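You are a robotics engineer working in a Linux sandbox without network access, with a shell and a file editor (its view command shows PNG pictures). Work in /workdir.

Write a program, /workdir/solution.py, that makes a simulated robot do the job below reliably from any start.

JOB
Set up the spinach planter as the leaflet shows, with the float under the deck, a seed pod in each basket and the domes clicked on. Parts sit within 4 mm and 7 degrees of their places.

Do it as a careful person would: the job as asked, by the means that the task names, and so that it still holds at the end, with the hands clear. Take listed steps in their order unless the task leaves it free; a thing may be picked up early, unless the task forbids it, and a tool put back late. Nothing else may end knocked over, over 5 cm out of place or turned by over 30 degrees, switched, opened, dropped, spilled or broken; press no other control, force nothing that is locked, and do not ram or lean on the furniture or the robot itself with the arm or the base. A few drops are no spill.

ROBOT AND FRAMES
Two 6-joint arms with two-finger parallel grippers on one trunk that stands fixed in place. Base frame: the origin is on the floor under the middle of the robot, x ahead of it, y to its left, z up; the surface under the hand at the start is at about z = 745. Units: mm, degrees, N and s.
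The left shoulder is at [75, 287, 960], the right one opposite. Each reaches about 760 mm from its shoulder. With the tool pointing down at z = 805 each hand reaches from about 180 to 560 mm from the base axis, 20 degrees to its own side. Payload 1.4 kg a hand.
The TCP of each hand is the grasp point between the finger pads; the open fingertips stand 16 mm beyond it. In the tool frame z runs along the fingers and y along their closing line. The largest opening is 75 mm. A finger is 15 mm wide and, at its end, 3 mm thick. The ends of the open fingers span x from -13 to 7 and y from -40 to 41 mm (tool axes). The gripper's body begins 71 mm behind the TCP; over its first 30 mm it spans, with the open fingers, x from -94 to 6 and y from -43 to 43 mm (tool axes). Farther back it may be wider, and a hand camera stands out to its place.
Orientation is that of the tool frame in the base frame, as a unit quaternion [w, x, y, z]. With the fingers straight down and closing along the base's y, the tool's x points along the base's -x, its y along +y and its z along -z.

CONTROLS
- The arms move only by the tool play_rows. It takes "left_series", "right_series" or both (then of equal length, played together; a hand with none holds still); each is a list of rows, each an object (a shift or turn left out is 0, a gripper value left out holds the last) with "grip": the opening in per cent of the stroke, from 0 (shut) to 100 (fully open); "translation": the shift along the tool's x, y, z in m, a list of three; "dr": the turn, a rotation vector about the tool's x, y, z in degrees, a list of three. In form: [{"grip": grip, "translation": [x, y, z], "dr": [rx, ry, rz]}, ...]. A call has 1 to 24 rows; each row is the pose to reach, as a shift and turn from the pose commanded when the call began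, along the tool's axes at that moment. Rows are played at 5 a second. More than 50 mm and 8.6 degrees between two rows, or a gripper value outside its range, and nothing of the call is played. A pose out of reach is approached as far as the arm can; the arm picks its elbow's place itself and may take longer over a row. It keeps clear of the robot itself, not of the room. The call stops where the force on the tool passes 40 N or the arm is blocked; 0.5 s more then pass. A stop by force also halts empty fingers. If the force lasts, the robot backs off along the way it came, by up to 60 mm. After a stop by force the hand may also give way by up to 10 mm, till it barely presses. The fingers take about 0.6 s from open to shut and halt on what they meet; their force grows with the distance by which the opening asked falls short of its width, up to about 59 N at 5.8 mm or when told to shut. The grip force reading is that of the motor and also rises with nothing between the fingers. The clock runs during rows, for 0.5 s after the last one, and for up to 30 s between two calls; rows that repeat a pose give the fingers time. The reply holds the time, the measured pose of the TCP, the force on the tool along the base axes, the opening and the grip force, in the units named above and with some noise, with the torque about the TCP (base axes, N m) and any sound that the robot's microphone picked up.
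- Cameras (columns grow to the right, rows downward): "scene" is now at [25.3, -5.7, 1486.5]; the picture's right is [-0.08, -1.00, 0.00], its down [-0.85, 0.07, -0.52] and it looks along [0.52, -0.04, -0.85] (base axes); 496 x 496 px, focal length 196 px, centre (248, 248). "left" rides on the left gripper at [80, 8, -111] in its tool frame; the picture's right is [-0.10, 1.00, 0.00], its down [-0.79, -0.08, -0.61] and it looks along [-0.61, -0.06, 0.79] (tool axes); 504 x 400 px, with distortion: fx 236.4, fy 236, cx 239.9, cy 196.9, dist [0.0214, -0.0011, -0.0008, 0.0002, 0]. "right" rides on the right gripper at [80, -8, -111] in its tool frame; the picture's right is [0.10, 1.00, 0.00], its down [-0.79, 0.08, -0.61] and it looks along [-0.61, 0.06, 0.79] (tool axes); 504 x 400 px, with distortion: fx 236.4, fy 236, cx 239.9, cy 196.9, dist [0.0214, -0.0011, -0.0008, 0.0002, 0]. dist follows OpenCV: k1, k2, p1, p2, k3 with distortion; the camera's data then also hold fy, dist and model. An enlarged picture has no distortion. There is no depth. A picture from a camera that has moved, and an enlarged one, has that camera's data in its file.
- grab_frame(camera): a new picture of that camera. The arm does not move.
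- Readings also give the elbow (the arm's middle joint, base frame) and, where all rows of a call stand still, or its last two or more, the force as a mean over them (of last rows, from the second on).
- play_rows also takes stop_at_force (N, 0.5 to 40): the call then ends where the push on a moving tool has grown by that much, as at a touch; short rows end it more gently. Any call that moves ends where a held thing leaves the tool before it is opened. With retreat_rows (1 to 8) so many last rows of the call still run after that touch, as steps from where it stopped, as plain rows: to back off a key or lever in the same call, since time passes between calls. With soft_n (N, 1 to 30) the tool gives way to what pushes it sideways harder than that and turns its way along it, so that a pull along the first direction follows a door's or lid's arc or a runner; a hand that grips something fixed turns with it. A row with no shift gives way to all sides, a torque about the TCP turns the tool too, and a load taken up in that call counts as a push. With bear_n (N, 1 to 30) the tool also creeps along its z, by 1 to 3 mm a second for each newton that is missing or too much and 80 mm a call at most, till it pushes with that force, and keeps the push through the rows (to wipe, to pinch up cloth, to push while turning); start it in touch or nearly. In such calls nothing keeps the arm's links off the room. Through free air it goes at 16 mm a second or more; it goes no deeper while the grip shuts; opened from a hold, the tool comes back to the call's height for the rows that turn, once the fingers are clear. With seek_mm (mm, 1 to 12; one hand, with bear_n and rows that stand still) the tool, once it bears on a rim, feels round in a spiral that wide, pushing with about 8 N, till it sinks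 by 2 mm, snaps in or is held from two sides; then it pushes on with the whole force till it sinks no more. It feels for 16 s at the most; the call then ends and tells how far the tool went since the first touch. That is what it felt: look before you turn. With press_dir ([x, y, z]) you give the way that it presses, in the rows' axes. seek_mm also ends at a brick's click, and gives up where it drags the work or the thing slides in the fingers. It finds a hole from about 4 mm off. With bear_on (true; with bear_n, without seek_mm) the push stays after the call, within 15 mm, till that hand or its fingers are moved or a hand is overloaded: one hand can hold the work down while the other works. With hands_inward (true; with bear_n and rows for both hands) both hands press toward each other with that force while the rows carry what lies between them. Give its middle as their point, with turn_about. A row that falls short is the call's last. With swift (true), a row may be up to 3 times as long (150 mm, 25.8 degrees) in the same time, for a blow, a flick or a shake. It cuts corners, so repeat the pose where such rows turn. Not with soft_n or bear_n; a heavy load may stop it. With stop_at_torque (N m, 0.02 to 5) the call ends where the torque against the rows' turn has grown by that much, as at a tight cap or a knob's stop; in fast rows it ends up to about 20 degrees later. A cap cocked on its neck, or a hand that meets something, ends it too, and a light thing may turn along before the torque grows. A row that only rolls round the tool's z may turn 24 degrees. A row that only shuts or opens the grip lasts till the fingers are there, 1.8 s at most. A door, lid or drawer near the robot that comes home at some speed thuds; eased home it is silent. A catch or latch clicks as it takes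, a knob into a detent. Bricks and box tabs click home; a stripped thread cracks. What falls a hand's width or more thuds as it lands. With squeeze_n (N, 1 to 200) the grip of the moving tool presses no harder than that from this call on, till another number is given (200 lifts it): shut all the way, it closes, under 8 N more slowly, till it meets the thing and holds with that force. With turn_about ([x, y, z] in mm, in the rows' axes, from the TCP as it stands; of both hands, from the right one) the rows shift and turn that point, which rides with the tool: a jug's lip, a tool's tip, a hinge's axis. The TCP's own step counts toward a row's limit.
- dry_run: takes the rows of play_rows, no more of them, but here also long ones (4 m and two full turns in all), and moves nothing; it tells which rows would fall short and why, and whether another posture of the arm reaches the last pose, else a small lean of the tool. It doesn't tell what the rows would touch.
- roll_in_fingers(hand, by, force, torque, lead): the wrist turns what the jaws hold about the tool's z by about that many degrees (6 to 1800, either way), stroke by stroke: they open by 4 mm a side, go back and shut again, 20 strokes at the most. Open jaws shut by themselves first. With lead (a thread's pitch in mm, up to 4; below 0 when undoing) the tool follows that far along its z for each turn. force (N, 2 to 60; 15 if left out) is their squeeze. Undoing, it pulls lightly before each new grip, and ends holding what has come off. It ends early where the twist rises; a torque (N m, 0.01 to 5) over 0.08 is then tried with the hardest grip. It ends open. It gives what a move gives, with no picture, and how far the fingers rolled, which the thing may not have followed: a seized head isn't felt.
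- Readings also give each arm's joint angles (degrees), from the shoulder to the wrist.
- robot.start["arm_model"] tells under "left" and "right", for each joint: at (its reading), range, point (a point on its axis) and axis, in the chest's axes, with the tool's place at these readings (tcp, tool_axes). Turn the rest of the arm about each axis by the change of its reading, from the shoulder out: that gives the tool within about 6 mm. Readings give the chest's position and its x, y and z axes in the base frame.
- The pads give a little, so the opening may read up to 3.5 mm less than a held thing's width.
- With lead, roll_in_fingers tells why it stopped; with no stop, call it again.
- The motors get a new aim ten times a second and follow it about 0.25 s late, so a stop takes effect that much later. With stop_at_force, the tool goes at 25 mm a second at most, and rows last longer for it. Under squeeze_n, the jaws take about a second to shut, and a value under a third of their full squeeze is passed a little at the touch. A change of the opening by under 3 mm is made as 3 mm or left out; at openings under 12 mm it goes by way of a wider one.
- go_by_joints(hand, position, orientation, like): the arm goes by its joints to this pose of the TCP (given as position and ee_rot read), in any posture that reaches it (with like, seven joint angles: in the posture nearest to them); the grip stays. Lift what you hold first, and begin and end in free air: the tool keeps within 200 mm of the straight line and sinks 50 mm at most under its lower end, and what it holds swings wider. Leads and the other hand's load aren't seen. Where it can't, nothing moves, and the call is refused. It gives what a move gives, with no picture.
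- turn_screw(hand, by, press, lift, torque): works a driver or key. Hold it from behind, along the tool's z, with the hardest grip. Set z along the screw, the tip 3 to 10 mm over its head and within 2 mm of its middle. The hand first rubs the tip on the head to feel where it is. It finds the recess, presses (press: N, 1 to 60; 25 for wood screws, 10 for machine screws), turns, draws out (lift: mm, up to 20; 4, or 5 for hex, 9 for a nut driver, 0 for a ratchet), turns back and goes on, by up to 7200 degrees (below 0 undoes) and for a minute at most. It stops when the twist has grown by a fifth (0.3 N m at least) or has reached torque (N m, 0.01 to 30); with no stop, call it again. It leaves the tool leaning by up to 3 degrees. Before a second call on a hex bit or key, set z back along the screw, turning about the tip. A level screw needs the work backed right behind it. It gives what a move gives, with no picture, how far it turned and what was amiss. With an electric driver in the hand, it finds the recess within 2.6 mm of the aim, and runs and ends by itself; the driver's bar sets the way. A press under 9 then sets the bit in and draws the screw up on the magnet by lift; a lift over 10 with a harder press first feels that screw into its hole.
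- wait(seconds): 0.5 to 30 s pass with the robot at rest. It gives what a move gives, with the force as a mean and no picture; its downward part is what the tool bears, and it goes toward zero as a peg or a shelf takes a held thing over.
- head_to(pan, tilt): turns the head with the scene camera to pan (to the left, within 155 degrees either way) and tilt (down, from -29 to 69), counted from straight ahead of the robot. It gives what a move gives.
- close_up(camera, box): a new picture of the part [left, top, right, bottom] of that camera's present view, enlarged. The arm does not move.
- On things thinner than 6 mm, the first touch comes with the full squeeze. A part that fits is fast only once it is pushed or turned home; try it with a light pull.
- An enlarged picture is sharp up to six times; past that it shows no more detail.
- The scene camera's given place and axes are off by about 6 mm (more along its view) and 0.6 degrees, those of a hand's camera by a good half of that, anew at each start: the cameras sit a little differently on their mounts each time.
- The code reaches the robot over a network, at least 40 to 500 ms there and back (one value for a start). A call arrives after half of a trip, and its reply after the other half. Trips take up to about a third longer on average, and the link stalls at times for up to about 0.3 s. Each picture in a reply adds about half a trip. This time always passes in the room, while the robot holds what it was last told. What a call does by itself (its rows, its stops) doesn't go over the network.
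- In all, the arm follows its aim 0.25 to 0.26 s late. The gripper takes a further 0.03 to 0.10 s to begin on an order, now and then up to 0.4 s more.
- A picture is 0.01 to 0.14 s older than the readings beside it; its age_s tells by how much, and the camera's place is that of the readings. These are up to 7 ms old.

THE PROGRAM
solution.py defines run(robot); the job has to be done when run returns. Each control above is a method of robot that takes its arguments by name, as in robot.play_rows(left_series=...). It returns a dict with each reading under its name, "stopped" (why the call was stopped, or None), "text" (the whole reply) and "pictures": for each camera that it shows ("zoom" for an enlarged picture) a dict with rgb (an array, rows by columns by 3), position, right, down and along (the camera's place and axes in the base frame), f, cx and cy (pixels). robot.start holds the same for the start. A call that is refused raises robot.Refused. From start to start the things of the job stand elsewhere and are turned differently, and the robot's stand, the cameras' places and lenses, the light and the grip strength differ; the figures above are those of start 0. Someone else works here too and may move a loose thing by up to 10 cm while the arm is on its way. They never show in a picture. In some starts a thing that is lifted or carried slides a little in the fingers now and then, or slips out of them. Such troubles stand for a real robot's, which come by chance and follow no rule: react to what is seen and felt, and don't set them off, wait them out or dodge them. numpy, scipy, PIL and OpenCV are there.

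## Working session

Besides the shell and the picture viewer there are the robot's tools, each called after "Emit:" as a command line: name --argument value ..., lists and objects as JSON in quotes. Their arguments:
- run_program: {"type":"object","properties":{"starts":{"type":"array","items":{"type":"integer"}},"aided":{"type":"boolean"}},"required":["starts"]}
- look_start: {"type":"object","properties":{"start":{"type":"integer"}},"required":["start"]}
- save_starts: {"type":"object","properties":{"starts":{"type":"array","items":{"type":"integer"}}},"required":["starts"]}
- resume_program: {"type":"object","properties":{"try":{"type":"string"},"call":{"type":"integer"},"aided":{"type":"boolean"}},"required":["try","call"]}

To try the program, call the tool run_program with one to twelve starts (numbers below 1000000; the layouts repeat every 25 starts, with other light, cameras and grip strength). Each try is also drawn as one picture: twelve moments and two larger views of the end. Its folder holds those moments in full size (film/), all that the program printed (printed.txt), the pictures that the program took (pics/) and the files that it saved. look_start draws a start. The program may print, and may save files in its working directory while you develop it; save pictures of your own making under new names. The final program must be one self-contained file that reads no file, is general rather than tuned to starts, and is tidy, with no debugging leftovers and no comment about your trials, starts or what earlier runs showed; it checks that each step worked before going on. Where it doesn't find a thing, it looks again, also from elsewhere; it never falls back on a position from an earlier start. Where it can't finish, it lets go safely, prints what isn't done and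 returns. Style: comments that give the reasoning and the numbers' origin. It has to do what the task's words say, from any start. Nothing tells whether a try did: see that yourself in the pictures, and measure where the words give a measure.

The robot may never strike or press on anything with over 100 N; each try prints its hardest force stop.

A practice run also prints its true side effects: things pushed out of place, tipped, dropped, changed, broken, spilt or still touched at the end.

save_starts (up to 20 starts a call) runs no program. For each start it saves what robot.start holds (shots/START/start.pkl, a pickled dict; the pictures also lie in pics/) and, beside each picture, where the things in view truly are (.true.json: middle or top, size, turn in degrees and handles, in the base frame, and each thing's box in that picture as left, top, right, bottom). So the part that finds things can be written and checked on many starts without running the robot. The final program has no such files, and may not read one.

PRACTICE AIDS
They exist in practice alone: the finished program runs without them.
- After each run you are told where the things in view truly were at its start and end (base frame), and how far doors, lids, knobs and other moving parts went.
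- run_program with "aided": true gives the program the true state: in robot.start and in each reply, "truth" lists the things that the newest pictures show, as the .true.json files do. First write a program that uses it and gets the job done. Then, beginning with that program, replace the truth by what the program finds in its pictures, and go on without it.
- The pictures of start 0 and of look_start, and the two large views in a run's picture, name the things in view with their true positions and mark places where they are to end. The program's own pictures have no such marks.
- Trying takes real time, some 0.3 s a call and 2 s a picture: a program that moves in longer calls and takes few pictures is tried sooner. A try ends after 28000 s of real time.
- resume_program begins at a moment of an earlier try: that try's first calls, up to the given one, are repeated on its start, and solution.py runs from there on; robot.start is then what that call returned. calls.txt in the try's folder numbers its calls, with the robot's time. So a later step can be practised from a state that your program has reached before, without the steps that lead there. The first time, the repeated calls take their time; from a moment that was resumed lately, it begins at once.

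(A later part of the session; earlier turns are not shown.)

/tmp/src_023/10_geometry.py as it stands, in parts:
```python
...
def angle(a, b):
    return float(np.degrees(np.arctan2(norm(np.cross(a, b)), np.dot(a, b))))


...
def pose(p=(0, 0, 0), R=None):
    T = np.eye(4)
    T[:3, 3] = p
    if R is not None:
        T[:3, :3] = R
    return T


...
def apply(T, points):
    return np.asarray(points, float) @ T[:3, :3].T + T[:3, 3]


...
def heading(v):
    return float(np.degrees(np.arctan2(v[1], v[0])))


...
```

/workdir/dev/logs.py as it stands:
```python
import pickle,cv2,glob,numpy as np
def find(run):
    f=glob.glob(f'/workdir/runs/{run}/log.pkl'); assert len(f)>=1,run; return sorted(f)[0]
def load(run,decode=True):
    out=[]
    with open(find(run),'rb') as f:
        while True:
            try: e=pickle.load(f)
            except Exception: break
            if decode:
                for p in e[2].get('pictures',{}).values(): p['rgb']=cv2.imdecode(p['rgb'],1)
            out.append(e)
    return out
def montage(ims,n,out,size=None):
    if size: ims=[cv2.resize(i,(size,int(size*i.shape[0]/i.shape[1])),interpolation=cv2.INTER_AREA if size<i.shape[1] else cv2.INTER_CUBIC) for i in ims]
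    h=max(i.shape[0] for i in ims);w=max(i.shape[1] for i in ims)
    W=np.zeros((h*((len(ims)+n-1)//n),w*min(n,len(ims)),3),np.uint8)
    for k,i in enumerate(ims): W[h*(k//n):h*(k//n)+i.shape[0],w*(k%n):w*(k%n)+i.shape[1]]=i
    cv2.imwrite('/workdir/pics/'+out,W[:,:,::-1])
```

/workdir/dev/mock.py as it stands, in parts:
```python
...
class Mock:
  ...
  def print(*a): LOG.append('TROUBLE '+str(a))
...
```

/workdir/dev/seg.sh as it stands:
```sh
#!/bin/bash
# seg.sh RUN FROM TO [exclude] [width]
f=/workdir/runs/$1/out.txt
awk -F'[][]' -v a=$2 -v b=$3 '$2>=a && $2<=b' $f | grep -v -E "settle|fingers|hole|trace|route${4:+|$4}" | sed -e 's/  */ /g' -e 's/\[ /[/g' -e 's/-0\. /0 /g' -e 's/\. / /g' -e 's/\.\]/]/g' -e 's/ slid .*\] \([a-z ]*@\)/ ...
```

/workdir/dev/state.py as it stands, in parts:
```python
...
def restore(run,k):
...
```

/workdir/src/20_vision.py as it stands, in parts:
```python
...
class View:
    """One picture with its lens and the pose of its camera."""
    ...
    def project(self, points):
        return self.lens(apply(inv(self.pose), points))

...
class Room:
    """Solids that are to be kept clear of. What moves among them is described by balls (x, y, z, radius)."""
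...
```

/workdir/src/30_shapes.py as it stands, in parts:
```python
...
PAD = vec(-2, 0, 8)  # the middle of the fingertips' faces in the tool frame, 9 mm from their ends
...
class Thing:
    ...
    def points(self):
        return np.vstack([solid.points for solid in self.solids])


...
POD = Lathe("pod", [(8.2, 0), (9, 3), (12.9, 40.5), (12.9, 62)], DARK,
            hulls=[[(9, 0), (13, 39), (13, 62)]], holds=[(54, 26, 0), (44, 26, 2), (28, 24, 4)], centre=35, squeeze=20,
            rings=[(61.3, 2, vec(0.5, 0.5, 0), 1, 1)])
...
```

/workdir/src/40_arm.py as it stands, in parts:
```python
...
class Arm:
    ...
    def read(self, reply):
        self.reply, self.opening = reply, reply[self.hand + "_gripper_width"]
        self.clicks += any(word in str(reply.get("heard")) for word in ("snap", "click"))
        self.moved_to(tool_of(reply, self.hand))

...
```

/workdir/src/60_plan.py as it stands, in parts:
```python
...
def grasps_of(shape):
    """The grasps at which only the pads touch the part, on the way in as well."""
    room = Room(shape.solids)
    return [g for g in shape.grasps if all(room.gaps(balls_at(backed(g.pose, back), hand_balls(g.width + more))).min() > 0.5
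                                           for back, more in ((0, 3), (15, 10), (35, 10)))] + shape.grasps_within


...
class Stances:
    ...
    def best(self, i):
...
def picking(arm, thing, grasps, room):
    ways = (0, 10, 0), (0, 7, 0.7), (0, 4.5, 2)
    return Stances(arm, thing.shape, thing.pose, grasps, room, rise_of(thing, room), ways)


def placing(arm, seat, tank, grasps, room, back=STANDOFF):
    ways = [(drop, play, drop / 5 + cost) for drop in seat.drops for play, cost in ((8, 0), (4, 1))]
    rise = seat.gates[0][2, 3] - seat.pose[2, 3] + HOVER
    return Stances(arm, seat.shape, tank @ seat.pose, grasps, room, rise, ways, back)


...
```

View /workdir/runs/025_start50/film.png

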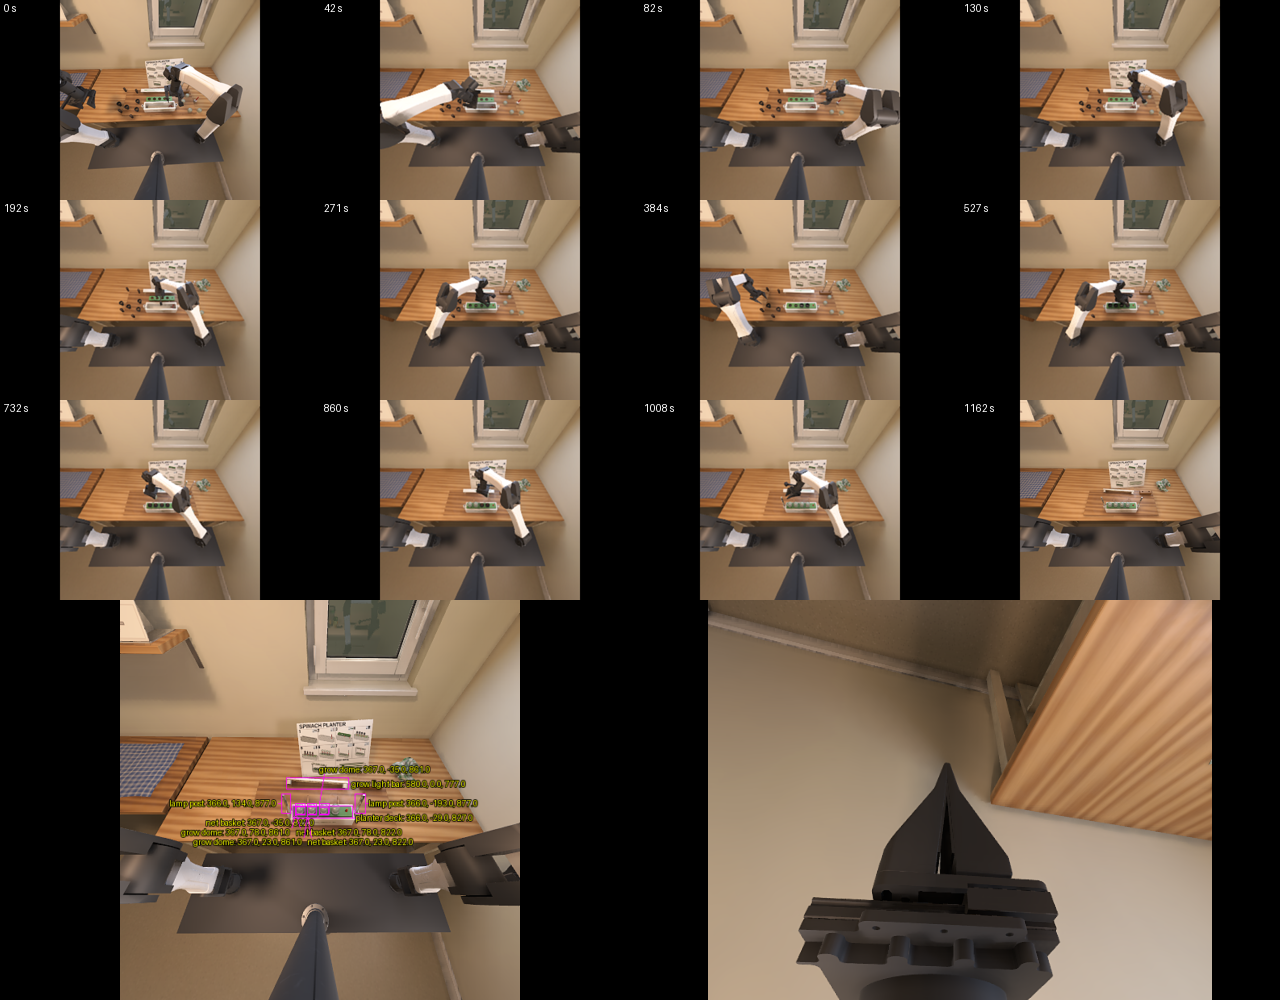

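```bash
cd /workdir && dev/seg.sh 025_start50 777 803 "" 200; ls runs/025_start50/pics | tail -8; sed -n 1,200p dev/harness.py
```

```text
[777] seated post 0.8 0.61 36 0.8 [0.2 0.6 0 0.3 -0.3 0 ] 0.6 TRUE (([0.1, -163 , 120 ]), 0, -95.0)
[777] ===== 16 light bar cpu 105
[778] seated light bar 0.12 0.04 22 3.7 [1.3 0 0 0 0 -1.2] 4.7 TRUE (([214.5, 26.7, 19 ]), 0, 89.0)
[781] plan right 9.1 [587.5 14.8 787.7] tilt 0 q [28 72 37 48 -18 -58] 70 hold [0.7 0 28.1] 28
[784] edges light bar 1.0 1.0 138 [-2.5 -0.7 1 -0.1 0.3 0.1] light bar@[585 14 777] t0 ERR [-0.8 0.5 0.7] t0
[784] again []
[784] plan right 7.9 [585.1 14.2 788.7] tilt 0 q [28 71 38 48 -18 -58] 70 hold [0.7 0 28.1] 28
[786] close 1.0 1.0 134 0.3 [-0.7 0 0.1 -0.1 0.2 0 ] light bar@[584 14 777] t0 ERR [-1.4 0.5 0.9] t0
[787] reach [2.2 1.2 2.2 0.2 -0.5 0.3]
[792] grip [1.1 1.2 0.6 0.1 -0.2 -0.2] width 49.0 50
[793] HEARD None stopped in row 5 (right hand): the held thing left the tool; the commanded pose is now the measured one
[798] seated light bar 0.1 0.02 19 5.6 [-0.5 -0.5 0 0 0 -2.3] 7.1 TRUE (([214.5, 29.6, 20 ]), 66, 85.0)
[802] long [(0.45, ([262., 140]), -1), (0.43, ([258., 136]), -1), (0.4, ([262., 136]), 2), (0.37, ([258., 130]), 2)]
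[803] MOVED 38.0 [0.02, 0.04, 0.0] 0.47 [262.8 145.9 757 ] [0 0 -0.2]
[803] PRINT no light bar is in sight; trying again
987_zoom.json
987_zoom.png
988_zoom.json
988_zoom.png
989_zoom.json
989_zoom.png
990_zoom.json
990_zoom.png

# ---- development only: log every call for replay ----
import pickle as _pk, traceback as _tb, time as _time
np.set_printoptions(precision=1, suppress=True, linewidth=220, legacy='1.25')
_NAMES = {'net basket': 'basket', 'spinach seed pod': 'pod', 'grow dome': 'dome', 'water float': 'float', 'lamp post': 'post',
          'planter deck': 'deck', 'grow light bar': 'light bar', 'planter tank': 'tank'}
_D = {}
_SH = {s.name: s for s in (DECK, BAR, BASKET, POD, DOME, FLOAT, POST)}
def _pack(r):
    r = dict(r)
    r['pictures'] = {c: dict(p, rgb=cv2.imencode('.png', p['rgb'], [cv2.IMWRITE_PNG_COMPRESSION, 1])[1]) for c, p in r.get('pictures', {}).items()}
    return r
class _Logged:
    def __init__(s, robot):
        s._r = robot; s.start = robot.start; s.Refused = robot.Refused
        if _STATE: s.start = dict(robot.start, pictures={h: robot.grab_frame(camera=h)['pictures'][h] for h in HANDS})
        s._f = open('log.pkl', 'wb'); _pk.dump(('start', {}, _pack(robot.start)), s._f); s.n = 0; s.truth = robot.start.get('truth'); s.last = None
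    def __getattr__(s, name):
        f = getattr(s._r, name)
        def call(**k):
            s.n += 1
            try: r = f(**k)
            except s.Refused as e:
                _pk.dump((name, k, {'refused': str(e)}), s._f); s._f.flush(); note('REFUSED', name, e); raise
            _pk.dump((name, k, _pack(r)), s._f); s._f.flush()
            s.truth = r.get('truth', s.truth)
            if r.get('heard') or r.get('stopped'): note('HEARD', r.get('heard'), r.get('stopped'))
            for a in _D['job'].arms.values() if s.truth and 'M' in _D else ():
                if a.held and name == 'play_rows':
                    q = inverse(a.hand, tool_of(r, a.hand)); T = a.model(q); t, c = _nearest(a.held.shape, T @ a.held.pose)
                    if t:
                        now = np.r_[apply(inv(T) @ _D['M'], t['centre'])]
                        if s.last is not None and s.last[0] is a and s.last[2] == s.n - 1 and 4.5 < norm(now - s.last[1]) and norm(now) < 80 + 100 * (a.held.shape is POST): note('SLIDE', a.held.shape.name, now - s.last[1], t['centre'], t['tilt'])
                        s.last = a, now, s.n
                elif a.held and s.last: s.last = s.last[0], s.last[1], s.n
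            return r
        return call
def note(*a):
    _D['out'].write('[%d] %s\n' % (_D['R'].n, ' '.join(str(x) for x in a).replace('array', ''))); _D['out'].flush()
def keep(tag, view, shape, T, arm=None):
    sc = _D.get('scene')
    _pk.dump(dict(n=_D['R'].n, tag=tag, pose=view.pose, shape=shape.name, T=T, tool=arm and arm.tool, opening=arm and arm.opening, M=_D.get('M'),
                  blockers=[(s.points, s.planes) for s in view.blockers], fingers=[(s.points, s.planes) for s in view.fingers], tank=sc and sc.tank, board=sc and hasattr(sc, 'board') and sc.board.pose,
                  held=arm and arm.held and arm.held.pose, doubt=arm and arm.held_doubt, fitted=sc and [(t.shape.name, t.pose) for t in sc.fitted]), _D['keep']); _D['keep'].flush()
def _truths(name):
    return [t for t in _D['R'].truth or [] if _NAMES.get(t['name'], t['name']) == name or name in t['name']]
def dev_frame(sc):
    _D['scene'] = sc
    d = _truths('deck')
    if d: _D['true_tank'] = pose(vec(d[0]['centre'][0] - 100, d[0]['centre'][1], 757)); _D['M'] = sc.tank @ inv(_D['true_tank'])
def _nearest(shape, T):
    c = apply(T, (0, 0, {TANK: 35}.get(shape) or shape.height / 2))
    ts = _truths(shape.name)
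    if not ts or 'M' not in _D: return None, c
    return min(ts, key=lambda t: norm(apply(_D['M'], t['centre']) - c)), c
def off_truth(shape, T):
    t, c = _nearest(shape, T)
    head = '%s@%s t%.0f' % (shape.name, c.round(), angle(T[:3, 2], Z))
    return head if t is None else head + ' ERR %s t%s' % (c - apply(_D['M'], t['centre']), t.get('tilt'))
def in_tank(shape, T):
    t, c = _nearest(shape, T)
    return None if t is None else (apply(inv(_D['scene'].tank) @ _D['M'], t['centre']), t.get('tilt'), t.get('yaw'))
def dev_trace(e):
    if not isinstance(e, Trouble): note('PRINT', _tb.format_exc()[-400:])
_STATE = _STATES = None
_ONLY = None
def dev_skip(job, seat):
    k = _D['i'] = _D.get('i', -1) + 1
    if _STATE and k < _D['k']: return True
    if _ONLY and not _ONLY(job, k, seat): return True
    sc = job.scene; th = lambda t: (t.shape.name, t.pose)
    st = dict(k=k, n0=_D.get('n0', 0), n=_D['R'].n + _D.get('n0', 0), tank=sc.tank, tank_then=sc.tank_then, loose=[th(t) for t in sc.loose], fitted=[th(t) for t in sc.fitted], holder=sc.holder.pose, board=sc.board.pose,
              clutter=[s.points for s in sc.clutter], M=_D.get('M'), true_tank=_D.get('true_tank'), correction=sc.head.correction, wanted=[s.name for s in sc.wanted],
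              last_seen={s.name: T for s, T in sc.last_seen.items()},
              arms={h: {n: getattr(a, n) for n in ('errors', 'covariance', 'aim', 'load', 'base_angle', 'mount', 'q')} for h, a in job.arms.items()})
    _pk.dump(st, open('state%02d.pkl' % k, 'wb'))
    note('=====', k, seat.shape.name, 'cpu', round(_time.process_time()))
def dev_start(job):
    _D['job'] = job
    if not _STATE: return False
    import base64
    st = _pk.loads(base64.b64decode(_STATE)); S = _SH
    sc = job.scene = Scene.__new__(Scene)
    _D.update(scene=sc, k=st['k'], n0=st['n'], true_tank=st['true_tank'])
    if st['M'] is not None: _D['M'] = st['M']
    sc.tank = st['tank']; sc.tank_then = st.get('tank_then', st['tank']); sc.loose = [Thing(S[n], T) for n, T in st['loose']]; sc.fitted = [Thing(S[n], T) for n, T in st['fitted']]
    sc.holder = Thing(HOLDER, st['holder']); sc.clutter = [Solid(p) for p in st['clutter']]
    sc.wanted = [S[n] for n in st['wanted']]; sc.last_seen = {S[n]: T for n, T in st['last_seen'].items()}
    sc.board = Board.__new__(Board); sc.board.pose = st['board']
    sc.board.solids = [box((0, 2000), (-2000, 2000), (0, BENCH_Z)), box(*zip(-BOARD_HALF, BOARD_HALF), (-20, 0)).at(sc.board.pose)]
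    sc.head = Head.__new__(Head); sc.head.robot = job.robot; sc.head.correction = st['correction']
    sc.head.whole = View(job.robot.grab_frame(camera='scene')['pictures']['scene']); sc.head.whole.pose = st['correction'] @ sc.head.whole.given
    for h, a in job.arms.items(): a.__dict__.update(st['arms'][h])
    return True
_run = run
def run(robot):
    import builtins
    global _STATE
    if _STATES: _STATE = _STATES[min(_STATES, key=lambda c: abs(c - robot.start['clock']))]
    _D.update(out=open('out.txt', 'w'), keep=open('keep.pkl', 'wb'), R=_Logged(robot)); lines = []
    def _print(*a):
        lines.append(' '.join(str(x) for x in a)); note('PRINT', lines[-1])
    globals()['print'] = _print
    try: _run(_D['R'])
    except Exception: _print(_tb.format_exc()[-500:])
    builtins.print('\n'.join(lines)[-600:])
```

```bash
cd /workdir && cat dev/kept.py dev/state.py dev/base.py | head -120; python3 - <<'E'
import pickle,cv2,numpy as np
f=open('/workdir/runs/025_start50/log.pkl','rb'); L=[]
try:
    while 1: L.append(pickle.load(f))
except EOFError: pass
ims=[]
for n in (784,786,802,803):
    name,k,r=L[n]; print(n,name,k if name!='play_rows' else '')
    for c,p in r['pictures'].items():
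        im=cv2.imdecode(p['rgb'],1)[...,::-1]; ims.append(cv2.resize(im,(500,int(500*im.shape[0]/im.shape[1]))))
for n in range(786,797):
    name,k,r=L[n]; print(n,name,r.get('right_position'),r.get('right_gripper_width'),r.get('right_gripper_force'),r.get('right_force'),[ (t['centre'],t.get('tilt'),t.get('yaw')) for t in r.get('truth',[]) if 'bar' in t['name']])
H=max(i.shape[0] for i in ims)
ims=[np.pad(i,((0,H-i.shape[0]),(0,0),(0,0))) for i in ims]
cv2.imwrite('/tmp/a.png',np.vstack([np.hstack(ims[:2]),np.hstack(ims[2:4])]))
E
```

```text
exec(open('/workdir/dev/base.py').read())
SHAPES={s.name:s for s in (TANK,DECK,BAR,HOLDER,BASKET,POD,DOME,FLOAT,POST)}
NAMES={'net basket':'basket','spinach seed pod':'pod','grow dome':'dome','water float':'float','lamp post':'post','planter deck':'deck','grow light bar':'light bar'}
def kept(run,tags=None,shapes=None):
    L=load(run,False); K=[]
    with open(find(run).replace('log.pkl','keep.pkl'),'rb') as f:
        while True:
            try: k=pickle.load(f)
            except Exception: break
            if (tags and k['tag'] not in tags) or (shapes and k['shape'] not in shapes): continue
            n=k['n']
            while not L[n][2].get('pictures'): n-=1
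            p=dict(list(L[n][2]['pictures'].values())[0]); p['rgb']=cv2.imdecode(p['rgb'],1)
            v=k['v']=View(p); v.pose=k['pose']; v.blockers=[Solid(*b) for b in k['blockers']]; k['shape']=SHAPES[k['shape']]; k['truth']=L[n][2].get('truth'); k['run']=run
            if k['tool'] is not None: v.fingers=[s.at(k['tool']) for s in hand_solids(k['opening'])]
            K.append(k)
    return K
def true_centre(k,T=None):
    sh=k['shape']; T=k['T'] if T is None else T
    c=apply(T,(0,0,{TANK:35,DECK:8,BAR:19}.get(sh) or sh.height/2)); ts=[t for t in k['truth'] or [] if NAMES.get(t['name'])==sh.name]
    if not ts: return c*np.nan,np.nan
    t=min(ts,key=lambda t:norm(apply(k['M'],t['centre'])-c)); return c-apply(k['M'],t['centre']),t['tilt']
def tile(k,T=None,size=300,mm=110,mark=True):
    v=k['v']; T=k['T'] if T is None else T; c=apply(T,k['shape'].middle); s=size/(mm*v.scale(c))
    im=draw(v,[(k['shape'],T)] if mark else [],s); at=(v.project(c)+.5)*s
    im=cv2.getRectSubPix(im,(size,size),tuple(float(round(x)) for x in np.clip(at,0,v.size*s))); cv2.putText(im,'%s %d'%(k['tag'],k['n']),(2,12),0,0.45,(255,255,0)); return im
exec(open('/workdir/dev/kept.py').read())
def note(*a): pass
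def keep(*a): pass
def off_truth(*a): return ''
def restore(run,k):
    st=pickle.load(open('/workdir/runs/%s/state%02d.pkl'%(run,k),'rb')); S=SHAPES
    class R: start=pickle.load(open('/workdir/shots/2/start.pkl','rb'))
    job=Job(R); sc=job.scene=Scene.__new__(Scene)
    sc.tank = st['tank']; sc.loose = [Thing(S[n], T) for n, T in st['loose']]; sc.fitted = [Thing(S[n], T) for n, T in st['fitted']]
    sc.holder = Thing(HOLDER, st['holder']); sc.clutter = [Solid(p) for p in st['clutter']]
    sc.wanted = [S[n] for n in st['wanted']]; sc.last_seen = {S[n]: T for n, T in st['last_seen'].items()}
    sc.board = Board.__new__(Board); sc.board.pose = st['board']
    sc.board.solids = [box((0, 2000), (-2000, 2000), (0, BENCH_Z)), box(*zip(-BOARD_HALF, BOARD_HALF), (-20, 0)).at(sc.board.pose)]
    for h, a in job.arms.items(): a.__dict__.update(st['arms'][h])
    return job,list(zip(range(k+1),job.seats()))[-1][1]
import sys,glob; sys.path.insert(0,'/workdir/dev')
from logs import *
for _f in sorted(glob.glob('/workdir/src/*.py')): exec(compile(open(_f).read(),_f,'exec'))
np.set_printoptions(precision=2,suppress=True,linewidth=200)
def rectify(v,origin,a,b,na,nb,s,grid=10):
    # picture of the plane origin + i*a + j*b ; s px per mm; centred
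    J,I=np.mgrid[0:int(nb*s),0:int(na*s)]
    P=origin+((I/s-na/2)[...,None])*a+((J/s-nb/2)[...,None])*b
    uv=v.project(P).astype(np.float32)
    im=cv2.remap(v.rgb,uv[...,0],uv[...,1],cv2.INTER_CUBIC)
    for k in range(-int(na/2/grid),int(na/2/grid)+1):
        x=int(round((k*grid+na/2)*s)); cv2.line(im,(x,0),(x,8),(0,255,255),1)
        if k%2==0: cv2.putText(im,str(k*grid),(x-10,20),0,0.35,(0,255,255))
    for k in range(-int(nb/2/grid),int(nb/2/grid)+1):
        y=int(round((k*grid+nb/2)*s)); cv2.line(im,(0,y),(8,y),(0,255,255),1); cv2.putText(im,str(k*grid),(10,y+4),0,0.35,(0,255,255))
    return im
def draw(v,items,scale=2,crop=None,found=True):
    im=cv2.resize(v.rgb,None,fx=scale,fy=scale,interpolation=cv2.INTER_CUBIC)
    allp=[]
    for shape,T in items:
        t=Trace(v,shape,T)
        if len(t.points)==0: continue
        off,f=t.search(2)
        for p,o,k in zip(t.pixels,off,f):
            c=(0,255,255) if k and abs(o)<1 else (255,0,255)
            cv2.circle(im,tuple(np.round(((p+0.5)*scale-0.5)*8).astype(int).tolist()),8,c,-1,cv2.LINE_AA,3)
        allp.append(t.pixels)
    if crop and allp:
        c=(np.vstack(allp).min(0)+np.vstack(allp).max(0))/2*scale
        im=cv2.getRectSubPix(im,(crop,crop),(float(round(c[0])),float(round(c[1]))))
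    return im
784 grab_frame {'camera': 'right'}
786 grab_frame {'camera': 'right'}
802 close_up {'camera': 'scene', 'box': [161, 163, 340, 342]}
803 close_up {'camera': 'scene', 'box': [147, 233, 267, 353]}
786 grab_frame None None None None [([580.0, -3.0, 776.0], 0, 89.0)]
787 play_rows [579.1, -5.7, 794.8] 69.7 0.1 [-2.8, -1.0, 0.8] [([580.0, -3.0, 776.0], 0, 89.0)]
788 play_rows [576.4, -6.6, 789.8] 69.7 0.0 [1.8, 0.6, 0.8] [([580.0, -3.0, 776.0], 0, 89.0)]
789 play_rows [575.2, -6.9, 790.0] 69.7 0.1 [-9.0, -4.5, -0.4] [([580.0, -3.0, 776.0], 0, 89.0)]
790 play_rows [577.5, -5.3, 793.8] 69.7 0.0 [-4.5, -2.3, 0.8] [([580.0, -3.0, 776.0], 0, 89.0)]
791 play_rows [578.6, -5.2, 794.9] 69.7 0.0 [3.7, 1.2, -0.3] [([580.0, -3.0, 776.0], 0, 89.0)]
792 play_rows [578.4, -6.3, 793.2] 49.0 59.4 [-2.9, -1.8, -0.3] [([581.0, -3.0, 776.0], 0, 89.0)]
793 play_rows [590.9, -5.2, 828.9] 0.0 45.7 [0.6, 0.2, 0.1] [([580.0, 0.0, 777.0], 66, 85.0)]
794 play_rows [577.4, -28.2, 868.1] 0.0 45.6 [3.7, 1.5, 0.0] [([580.0, 0.0, 777.0], 66, 85.0)]
795 go_by_joints [577.0, -27.8, 867.5] 0.0 46.2 [-2.5, -1.3, -0.9] [([580.0, 0.0, 777.0], 66, 85.0)]
796 play_rows [362.4, -418.8, 1072.7] 0.0 45.8 [1.0, -0.4, 1.1] [([580.0, 0.0, 777.0], 66, 85.0)]
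```

View /tmp/a.png

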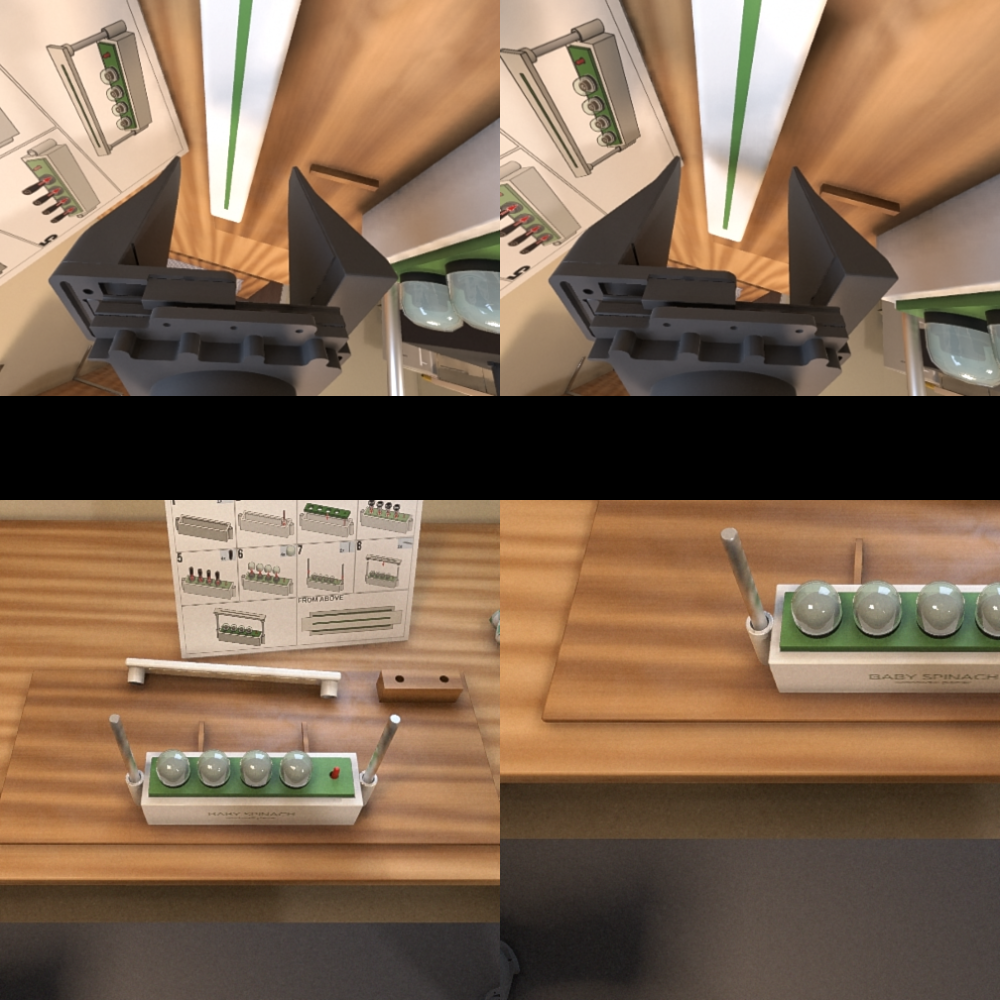

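```bash
cd /workdir && ls runs | tr '\n' ' '; echo; for d in runs/0{19,20,21,22,23,24,25}_start*; do [ -f $d/out.txt ] && awk -v d=$(basename $d) '/=====/{s=$3" "$4} /left the tool/{print d, s, $0}' $d/out.txt | cut -c1-100; done; dev/seg.sh 025_start62 351 359 "" 220
```

```text
002_start1 003_start1 004_start1 005_start1 005_start5 006_start1 006_start5 007_start10 008_start5 008_start7 009_start106 009_start134 009_start161 009_start27 009_start53 009_start79 010_start0 011_start0 012_start0 012_start10 013_start0 013_start10 013_start3 013_start9 014_start0 014_start9 015_start0 015_start2 015_start3 015_start4 015_start5 015_start7 016_start3 017_start0 018_start3 019_start0 020_start1 020_start11 020_start2 020_start3 020_start4 020_start9 021_start1 021_start11 021_start2 021_start3 021_start4 021_start9 022_start1 022_start11 022_start2 022_start3 022_start4 022_start9 023_start1 023_start11 023_start3 023_start4 023_start5 023_start6 024_start25 024_start27 024_start29 024_start32 024_start33 024_start34 024_start35 024_start37 025_start50 025_start51 025_start53 025_start54 025_start56 025_start62 
021_start1 0 float [76] HEARD None stopped in row 4 (right hand): the held thing left the tool; the 
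021_start1 0 float [130] HEARD thud stopped in row 4 (left hand): the held thing left the tool; the 
022_start4 11 dome [453] HEARD thud stopped in row 21 (right hand): the held thing left the tool; th
025_start50 1 deck [99] HEARD None stopped in row 7 (right hand): the held thing left the tool; the 
025_start50 16 light [793] HEARD None stopped in row 5 (right hand): the held thing left the tool; t
[351] seated pod [-0.4300000071525574, -0.7699999809265137, 0.7200000286102295] TRUE (([0.5, 49.7, 73 ]), 0, -28.0)
[351] ===== 9 pod cpu 73
[352] seated pod [-1.2100000381469727, -1.440000057220459, 0.019999999552965164] TRUE (([0.5, 49.8, 73 ]), 0, -28.0)
[355] survey 0.95 dome@[492 -501 762] t0 ERR [96.7 -61.2 -12.4] t0
[355] survey 0.93 dome@[394 -438 774] t0 ERR [-1.1 1.9 -0.4] t0
[355] survey 0.89 dome@[293 -475 768] t23 ERR [-0.9 1.9 -1.3] t20
[355] survey 0.88 dome@[256 -389 774] t0 ERR [-1.4 2 -0.2] t0
[355] survey 0.74 pod@[596 170 757] t84 ERR [1.4 2.7 -0.2] t84
[355] PRINT no way to bring a pod to its place; trying again
[356] seated pod [-1.2400000095367432, -1.4700000286102295, 0.05999999865889549] TRUE (([0.5, 49.8, 73 ]), 0, -28.0)
[359] survey 0.94 dome@[491 -501 762] t0 ERR [96.5 -61.1 -12.4] t0
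[359] survey 0.93 dome@[394 -438 774] t0 ERR [-1.3 2 -0.3] t0
[359] survey 0.92 dome@[293 -475 768] t22 ERR [-1 1.8 -1.3] t20
[359] survey 0.9 dome@[256 -389 774] t0 ERR [-1.4 1.9 -0.2] t0
[359] survey 0.75 pod@[596 170 757] t84 ERR [1.1 2.6 -0.2] t84
[359] PRINT no way to bring a pod to its place; trying again
```

```bash
cd /workdir && cat > /tmp/t1.py <<'E'
exec(open('/workdir/dev/state.py').read())
job,seat=restore('025_start62',9); sc=job.scene
print(sc.board.pose[:3,3], heading(sc.board.pose[:3,0]), sc.tank[:3,3])
for t in sc.loose: print(t.shape.name,t.middle,t.pose[:3,2])
for c in sc.clutter: print('clutter',c.points[::2,:2].round().tolist(),c.points[:,2].max())
pod=[t for t in sc.loose if t.shape is POD and t.middle[0]>580 and t.middle[1]<200][0]
arm=job.arms['left']; print(arm.errors)
G=grasps_of(POD)
room=sc.room(without=[pod])
p=picking(arm,pod,G,room); pl=placing(arm,seat,sc.tank,G,sc.room())
p2=picking(arm,pod,G,Room(sc.board.solids))
for i,g in enumerate(G):
    if np.isfinite(p.bounds[i].min()):
        print(apply(g.pose,PAD)[2].round(), round(angle(g.pose[:3,2],-Z)), g.pose[0,2].round(1), 'bound',p.bounds[i].min().round(1),'pick',round(p.best(i).cost,1),'boardonly',round(p2.best(i).cost,1),'place',round(pl.best(i).cost,1))
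E
python3 /tmp/t1.py 2>&1 | awk 'NR<22 || NR%2==0' | head -90
```

```text
[401.53 -76.47 757.  ] -0.10060425990291676 [311.07 -79.02 757.  ]
light bar [507.89 -78.65 787.79] [-0. -0.  1.]
post [ 510.9  -400.78  857.  ] [0. 0. 1.]
post [ 510.84 -326.78  857.  ] [0. 0. 1.]
dome [ 491.47 -500.49  760.87] [-0. -0.  1.]
dome [ 393.44 -437.45  772.9 ] [-0.01 -0.    1.  ]
dome [ 292.8  -475.13  767.  ] [ 0.05 -0.38  0.92]
dome [ 255.55 -389.2   773.05] [0. 0. 1.]
pod [600.32 169.95 757.16] [0.99 0.03 0.1 ]
basket [ 200.37 -654.61  765.56] [-0.48  0.84  0.26]
clutter [[927.0, 229.0], [622.0, 185.0], [608.0, 168.0], [604.0, 151.0], [628.0, 140.0], [926.0, 164.0]] 1095.0
clutter [[914.0, 1053.0], [652.0, 919.0], [654.0, 909.0], [735.0, 907.0], [867.0, 922.0], [914.0, 963.0]] 1095.0
clutter [[979.0, 170.0], [631.0, 135.0], [597.0, -228.0], [650.0, -253.0], [978.0, -337.0]] 1095.0
clutter [[763.0, -687.0], [759.0, -652.0], [708.0, -561.0], [635.0, -525.0], [620.0, -528.0], [576.0, -553.0], [570.0, -575.0], [581.0, -611.0], [664.0, -701.0], [699.0, -718.0], [750.0, -703.0]] 785.0
[ 0.47  0.61 -0.2   0.56  2.36  0.66 -3.45  2.66  1.29  0.21 -0.82  0.27 -4.69 -0.26 10.75  0.07 -0.14  0.01  0.04  0.    0.21  0.4 ]
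54.0 100 1.0 bound 5.1 pick inf boardonly inf place inf
53.0 100 1.0 bound 4.9 pick inf boardonly inf place inf
54.0 110 0.9 bound 1.4 pick inf boardonly 3.0 place inf
53.0 110 0.9 bound 1.4 pick inf boardonly 1.8 place inf
54.0 120 0.9 bound 1.6 pick inf boardonly 3.5 place inf
52.0 120 0.9 bound 1.6 pick inf boardonly 2.3 place inf
54.0 130 0.8 bound 1.9 pick inf boardonly 4.3 place inf
54.0 140 0.6 bound 2.2 pick inf boardonly inf place inf
54.0 150 0.5 bound 2.6 pick inf boardonly inf place inf
54.0 160 0.3 bound 3.0 pick inf boardonly inf place inf
44.0 100 1.0 bound 3.4 pick inf boardonly inf place inf
44.0 110 0.9 bound 1.4 pick inf boardonly 3.7 place inf
44.0 120 0.9 bound 1.6 pick inf boardonly 4.2 place inf
44.0 130 0.8 bound 1.9 pick inf boardonly 5.3 place inf
44.0 140 0.6 bound 2.2 pick inf boardonly inf place inf
44.0 150 0.5 bound 2.6 pick inf boardonly inf place inf
44.0 160 0.3 bound 3.0 pick inf boardonly inf place inf
28.0 100 1.0 bound 2.1 pick inf boardonly inf place inf
28.0 110 0.9 bound 1.4 pick inf boardonly inf place inf
28.0 120 0.9 bound 1.6 pick inf boardonly inf place inf
28.0 130 0.8 bound 1.9 pick inf boardonly inf place inf
28.0 140 0.6 bound 2.2 pick inf boardonly inf place inf
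28.0 150 0.5 bound 2.6 pick inf boardonly inf place inf
28.0 160 0.3 bound 3.2 pick inf boardonly inf place inf
```

```bash
cd /workdir && cat > /tmp/t2.py <<'E'
exec(open('/workdir/dev/state.py').read())
job,seat=restore('025_start62',9); sc=job.scene
L=load('025_start62',False)
st=pickle.load(open('/workdir/runs/025_start62/state09.pkl','rb'))
ims=[]
for n in (353,354):
    p=dict(list(L[n][2]['pictures'].values())[0]); p['rgb']=cv2.imdecode(p['rgb'],1)
    v=View(p); v.pose=st['correction']@v.given
    im=v.rgb.copy()
    for c in sc.clutter:
        cv2.polylines(im,[v.project(c.points[::2]).astype(np.int32)],True,(0,255,255),1)
    ims.append(cv2.resize(im,(640,640),interpolation=cv2.INTER_CUBIC))
cv2.imwrite('/tmp/a.png',np.hstack(ims)[...,::-1])
E
python3 /tmp/t2.py
```

```text
(no output)
```

View /tmp/a.png

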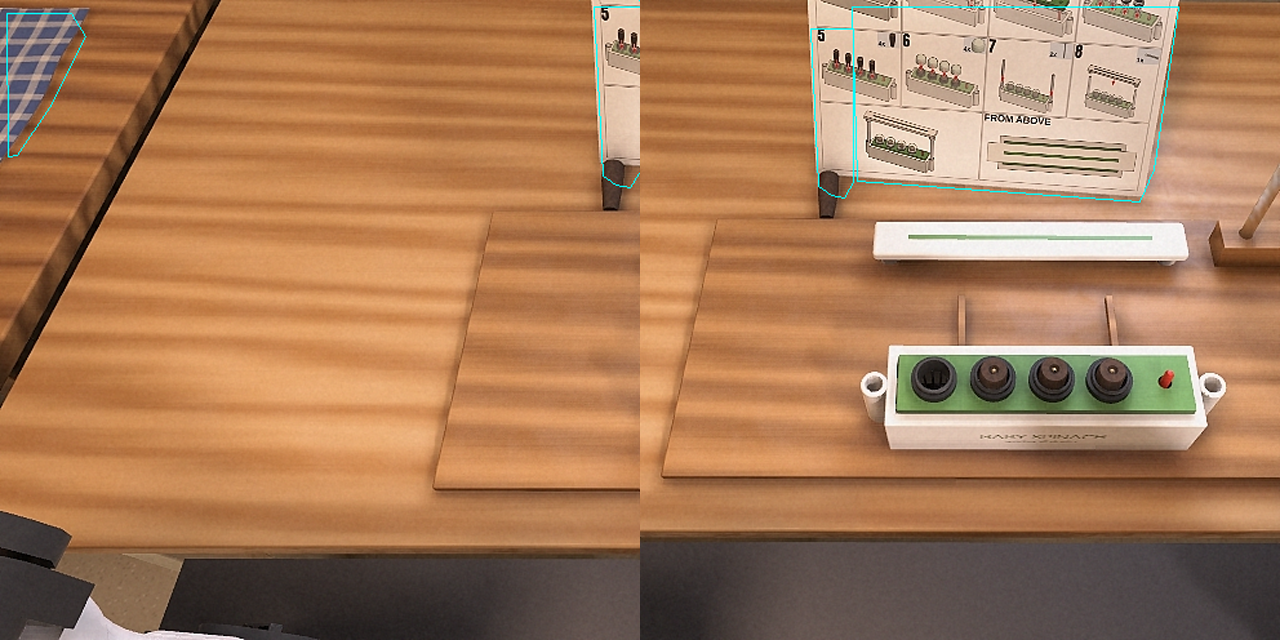

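```bash
cd /workdir && python3 - <<'E'
import json,glob
names={}
for f in glob.glob('shots/*/pics/*.true.json')[:60]:
    d=json.load(open(f)); d=d if isinstance(d,list) else d.get('things',d)
    for t in d: names.setdefault(t['name'],[]).append(t)
for n,v in names.items(): print(n,len(v), {k:x for k,x in v[0].items() if k not in('box',)} if n not in ('net basket','spinach seed pod','grow dome','lamp post') else '')
E
ls shots dev; cat dev/mock.py
```

```text
water float 39 {'name': 'water float', 'centre': [413.0, -335.0, 792.0], 'size': [30.0, 30.0, 94.0], 'yaw': 29.0, 'tilt': 0, 'foot_top_z': [745.0, 839.0]}
planter deck 39 {'name': 'planter deck', 'centre': [516.0, 70.0, 775.0], 'size': [282.0, 57.0, 16.0], 'yaw': -90.0, 'tilt': 0, 'foot_top_z': [767.0, 783.0]}
net basket 153 
spinach seed pod 147 
lamp post 78 
grow light bar 39 {'name': 'grow light bar', 'centre': [611.0, 70.0, 776.0], 'size': [360.0, 48.0, 38.0], 'yaw': -90.0, 'tilt': 0, 'foot_top_z': [757.0, 795.0]}
grow dome 126 
planter tank 3 {'name': 'planter tank', 'centre': [366.0, 70.0, 792.0], 'size': [354.0, 84.0, 70.0], 'yaw': -90.0, 'tilt': 0, 'foot_top_z': [757.0, 827.0]}
dev:
base.py
calib0.py
calib1.py
calib2.py
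common.py
data.py
domes.py
edit.py
ev.sh
exp_collect.py
exp_fine.py
exp_press.py
exp_seek.py
exp_shapes.py
exp_survey.py
harness.py
kept.py
kept0.py
kin0.py
logs.py
mock.py
only1.py
replay.py
seg.sh
shapefit.py
state.py
t.py
t2.py
t3.py
trace.py

shots:
0
1
10
11
12
2
3
4
5
6
7
8
9
exec(open('/workdir/dev/base.py').read())
import json,time
np.set_printoptions(precision=1,suppress=True,linewidth=200)
VERB=False; LOG=[]
def note(*a):
    if VERB or a[0] in('plan','meet','route','touch','place'): LOG.append(' '.join(str(x) for x in a).replace('array',''))
def keep(*a): pass
def dev_trace(e):
    import traceback
    if not isinstance(e,Trouble): traceback.print_exc()
def off_truth(*a): return ''
SH={'net basket':BASKET,'spinach seed pod':POD,'grow dome':DOME,'water float':FLOAT,'lamp post':POST,'planter deck':DECK,'grow light bar':BAR}
class Mock:
    class Refused(Exception): pass
    def __init__(s,layout):
        s.start=pickle.load(open(f'/workdir/shots/{layout}/start.pkl','rb')); s.T={h:tool_of(s.start,h) for h in HANDS}; s.w={h:75 for h in HANDS}; s.f={h:0 for h in HANDS}; s.width=0; s.calls=0; s.rows=0
    def reply(s):
        r={'stopped':None,'text':'click','heard':'snap'}; s.calls+=1
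        for h in HANDS:
            x,y,z,w=Rotation.from_matrix(s.T[h][:3,:3]).as_quat()
            r.update({h+'_position':s.T[h][:3,3],h+'_ee_rot':[w,x,y,z],h+'_gripper_width':s.w[h],h+'_gripper_force':s.f[h],h+'_force':[0,0,0],h+'_joint angles':[0]*7})
        return r
    def go_by_joints(s,**k): return s.reply()
    def play_rows(s,**k):
        for h in HANDS:
            if h+'_series' in k:
                a=s.job.arms[h]; s.rows+=len(k[h+'_series']); row=k[h+'_series'][-1]
                s.T[h]=forward(h,np.clip(a.q,a.aim-a.load-FRICTION,a.aim-a.load+FRICTION))
                if 'grip' in row: s.w[h]=s.width if 'squeeze_n' in k else row['grip']*.75; s.f[h]=50*('squeeze_n' in k)
        return s.reply()
def layout_things(layout):
    out={}
    for f in glob.glob(f'/workdir/shots/{layout}/pics/*.true.json'):
        for t in json.load(open(f))['things']: out[(t['name'],tuple(t['centre']))]=t
    return list(out.values())
def make(layout,seed=0):
    rng=np.random.default_rng(seed); R=Mock(layout); job=Job(R); R.job=job; ts=layout_things(layout); sc=job.scene=Scene.__new__(Scene)
    d=[t for t in ts if t['name']=='planter deck'][0]; sc.tank=pose((d['centre'][0]-100,d['centre'][1],757)); sc.fitted=[]
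    sc.board=Board.__new__(Board); sc.board.pose=sc.tank@pose((90,0,0))
    sc.board.solids=[box((0,2000),(-2000,2000),(0,BENCH_Z)),box(*zip(-BOARD_HALF,BOARD_HALF),(-20,0)).at(sc.board.pose)]
    sc.clutter=[box((275,480),(-150,150),(-12,340)).at(sc.tank)]
    sc.holder=Thing(HOLDER,sc.tank@pose((200,-285,0))); sc.loose=[Thing(POST,sc.holder.pose@T) for T in HOLDER.holes]
    for t in ts:
        sh=SH.get(t['name'])
        if sh in (DECK,BAR): sc.loose.append(Thing(sh,pose((t['centre'][0],t['centre'][1],t['foot_top_z'][0]))))
        elif sh not in (None,POST):
            Rm=turn(Z*(rng.uniform(0,360) if not 10<t['tilt']<30 else -90))@turn(Y*t['tilt']); T=pose(vec(*t['centre'])-Rm@(sh.height/2*Z),Rm)
            sc.loose.append(Thing(sh,T))
    for h,a in job.arms.items(): a.follow([PARK[h]])
    job.find_again=lambda arm,t:t; job.still_there=job.glance_at_held=job.take_bearings=lambda *a:None; job.oversee=lambda a:0; job.scene.find_tank=lambda v:0
    def check(seat):
        if any('TROUBLE' in l for l in LOG): raise KeyError
        return any(l.startswith('place') for l in LOG) and Thing(seat.shape,seat.pose)
    sc.check=check; sc.survey=lambda:None; sc.accept=sc.fitted.append; sc.last_seen={}
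    for a in job.arms.values(): a.look=lambda *k,a=a:a.whole
    return R,job
WIDTH={BASKET:43,POD:25,DOME:43,FLOAT:8,POST:13,DECK:20.3,BAR:47}
if __name__=='__main__':
  _print=print
  def print(*a): LOG.append('TROUBLE '+str(a))
  V='-v' in sys.argv
  for layout in [int(a) for a in sys.argv[1:] if a!='-v']:
    R,job=make(layout); _print('layout',layout,job.scene.tank[:3,3]); t0=time.time()
    for seat in job.seats():
        LOG=[]; R.width=WIDTH[seat.shape]
        if not any(t.shape is seat.shape for t in job.scene.loose): job.scene.fitted.append(Thing(seat.shape,seat.pose)); continue
        try: job.fill(seat)
        except (Trouble,KeyError) as e:
            LOG.append('FAILED'); job.scene.fitted.append(Thing(seat.shape,seat.pose))
            for a in job.arms.values(): a.held=None
        if V or any('TROUBLE' in l or 'meet' in l for l in LOG): _print('  ',seat.shape.name,*[l[:170] for l in LOG[1:] if V or 'TROUBLE' in l or 'meet' in l][:5 if not V else 20],sep='\n      ' if V else ' | ')
    _print(R.calls,R.rows,round(time.time()-t0))
```

```bash
cd /workdir && cat > /tmp/t3.py <<'E'
exec(open('/workdir/dev/state.py').read())
L=load('025_start50',False)
ims=[]
for n in (905,):
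    p=dict(list(L[n][2]['pictures'].values())[0]); p['rgb']=cv2.imdecode(p['rgb'],1)
    im=p['rgb']; print(im.shape)
    ims.append(cv2.resize(im[150:350],None,fx=2.5,fy=2.5,interpolation=cv2.INTER_CUBIC))
cv2.imwrite('/tmp/a.png',np.vstack(ims)[...,::-1])
E
python3 /tmp/t3.py; cat resume.sh; cat dev/exp_fine.py | head -30; sed -n 792,800p runs/025_start50/calls.txt | cut -c1-150
```

```text
(496, 496, 3)
#!/bin/bash
# resume.sh "RUN:K RUN:K" [extra.py] -> dev build that goes on from those checkpoints; prints the call numbers
cd /workdir
cat src/*.py dev/harness.py $2 | grep -v '# final$' > solution.py
python3 - <<P
import pickle,base64,sys
sys.path.insert(0,'dev'); from logs import load
S={}
for a in "$1".split():
    run,k=a.split(':'); b=open('runs/%s/state%02d.pkl'%(run,int(k)),'rb').read(); st=pickle.loads(b); n=st['n']
    L=load(run,False); m=n-st.get('n0',0); clock=[r['clock'] for _,_,r in L[:m+1] if 'clock' in r][-1]
    print(run,'call',n,'clock',clock); S[clock]=base64.b64encode(b)
open('solution.py','a').write('\n_STATES = %r\n'%S)
P
python3 -m py_compile solution.py
def run(robot):
    a=Arm(robot,'right'); rng=np.random.default_rng(0)
    T0=pose((380,-60,900),tool_axes(20,20))
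    a.play(a.paced([a.aim,inverse('right',shifted(T0,Z*100)),inverse('right',T0)],45))
    def err(goal): 
        g=gap(forward('right',a.q),forward('right',goal)); return g
    for trial in range(7):
        goal=inverse('right',nudged(T0,np.r_[rng.normal(0,[20,4,2,1][trial%4],3),rng.normal(0,[3,1,.3,.2][trial%4],3)]))
        way=np.sign(goal-a.q); u=goal+FRICTION*way
        a.play(a.paced([a.aim,u],10)); out=[norm(err(goal)[:3])]; print('  e',goal-a.q)
        for it in range(4):
            e=goal-a.q; u=a.aim.copy()
            for j in range(6):
                if abs(e[j])>0.07:
                    if np.sign(e[j])==way[j]: u[j]+=e[j]
                    else: way[j]=np.sign(e[j]); u[j]=goal[j]+0.8*FRICTION[j]*way[j]
            a.play([u]); out.append(norm(err(goal)[:3])); print('  e',goal-a.q) if trial<3 else None
        print('LEAD',np.array(out),err(goal))
    for amp,per in ((1.6,2),(1.6,4),(2.5,2),(2.5,4)):
      for trial in range(3):
        goal=inverse('right',nudged(T0,np.r_[rng.normal(0,8,3),rng.normal(0,1,3)]))
        a.play(a.paced([a.aim,goal],20)); e0=norm(err(goal)[:3])
        n=20
        a.play([goal+FRICTION*(0.8+(amp-0.8)*(1-k/n))*(1 if (k//(per//2))%2 else -1) for k in range(n)]+[goal]); 
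        print('DITHER',amp,per,round(e0,1),round(norm(err(goal)[:3]),1),goal-a.q)
792 1085.6 s play_rows
793 1087.7 s play_rows
794 1089.7 s play_rows
795 1090.5 s go_by_joints
796 1096.7 s play_rows
797 1101.3 s play_rows
798 1101.4 s close_up
799 1101.6 s close_up
800 1101.8 s close_up
```

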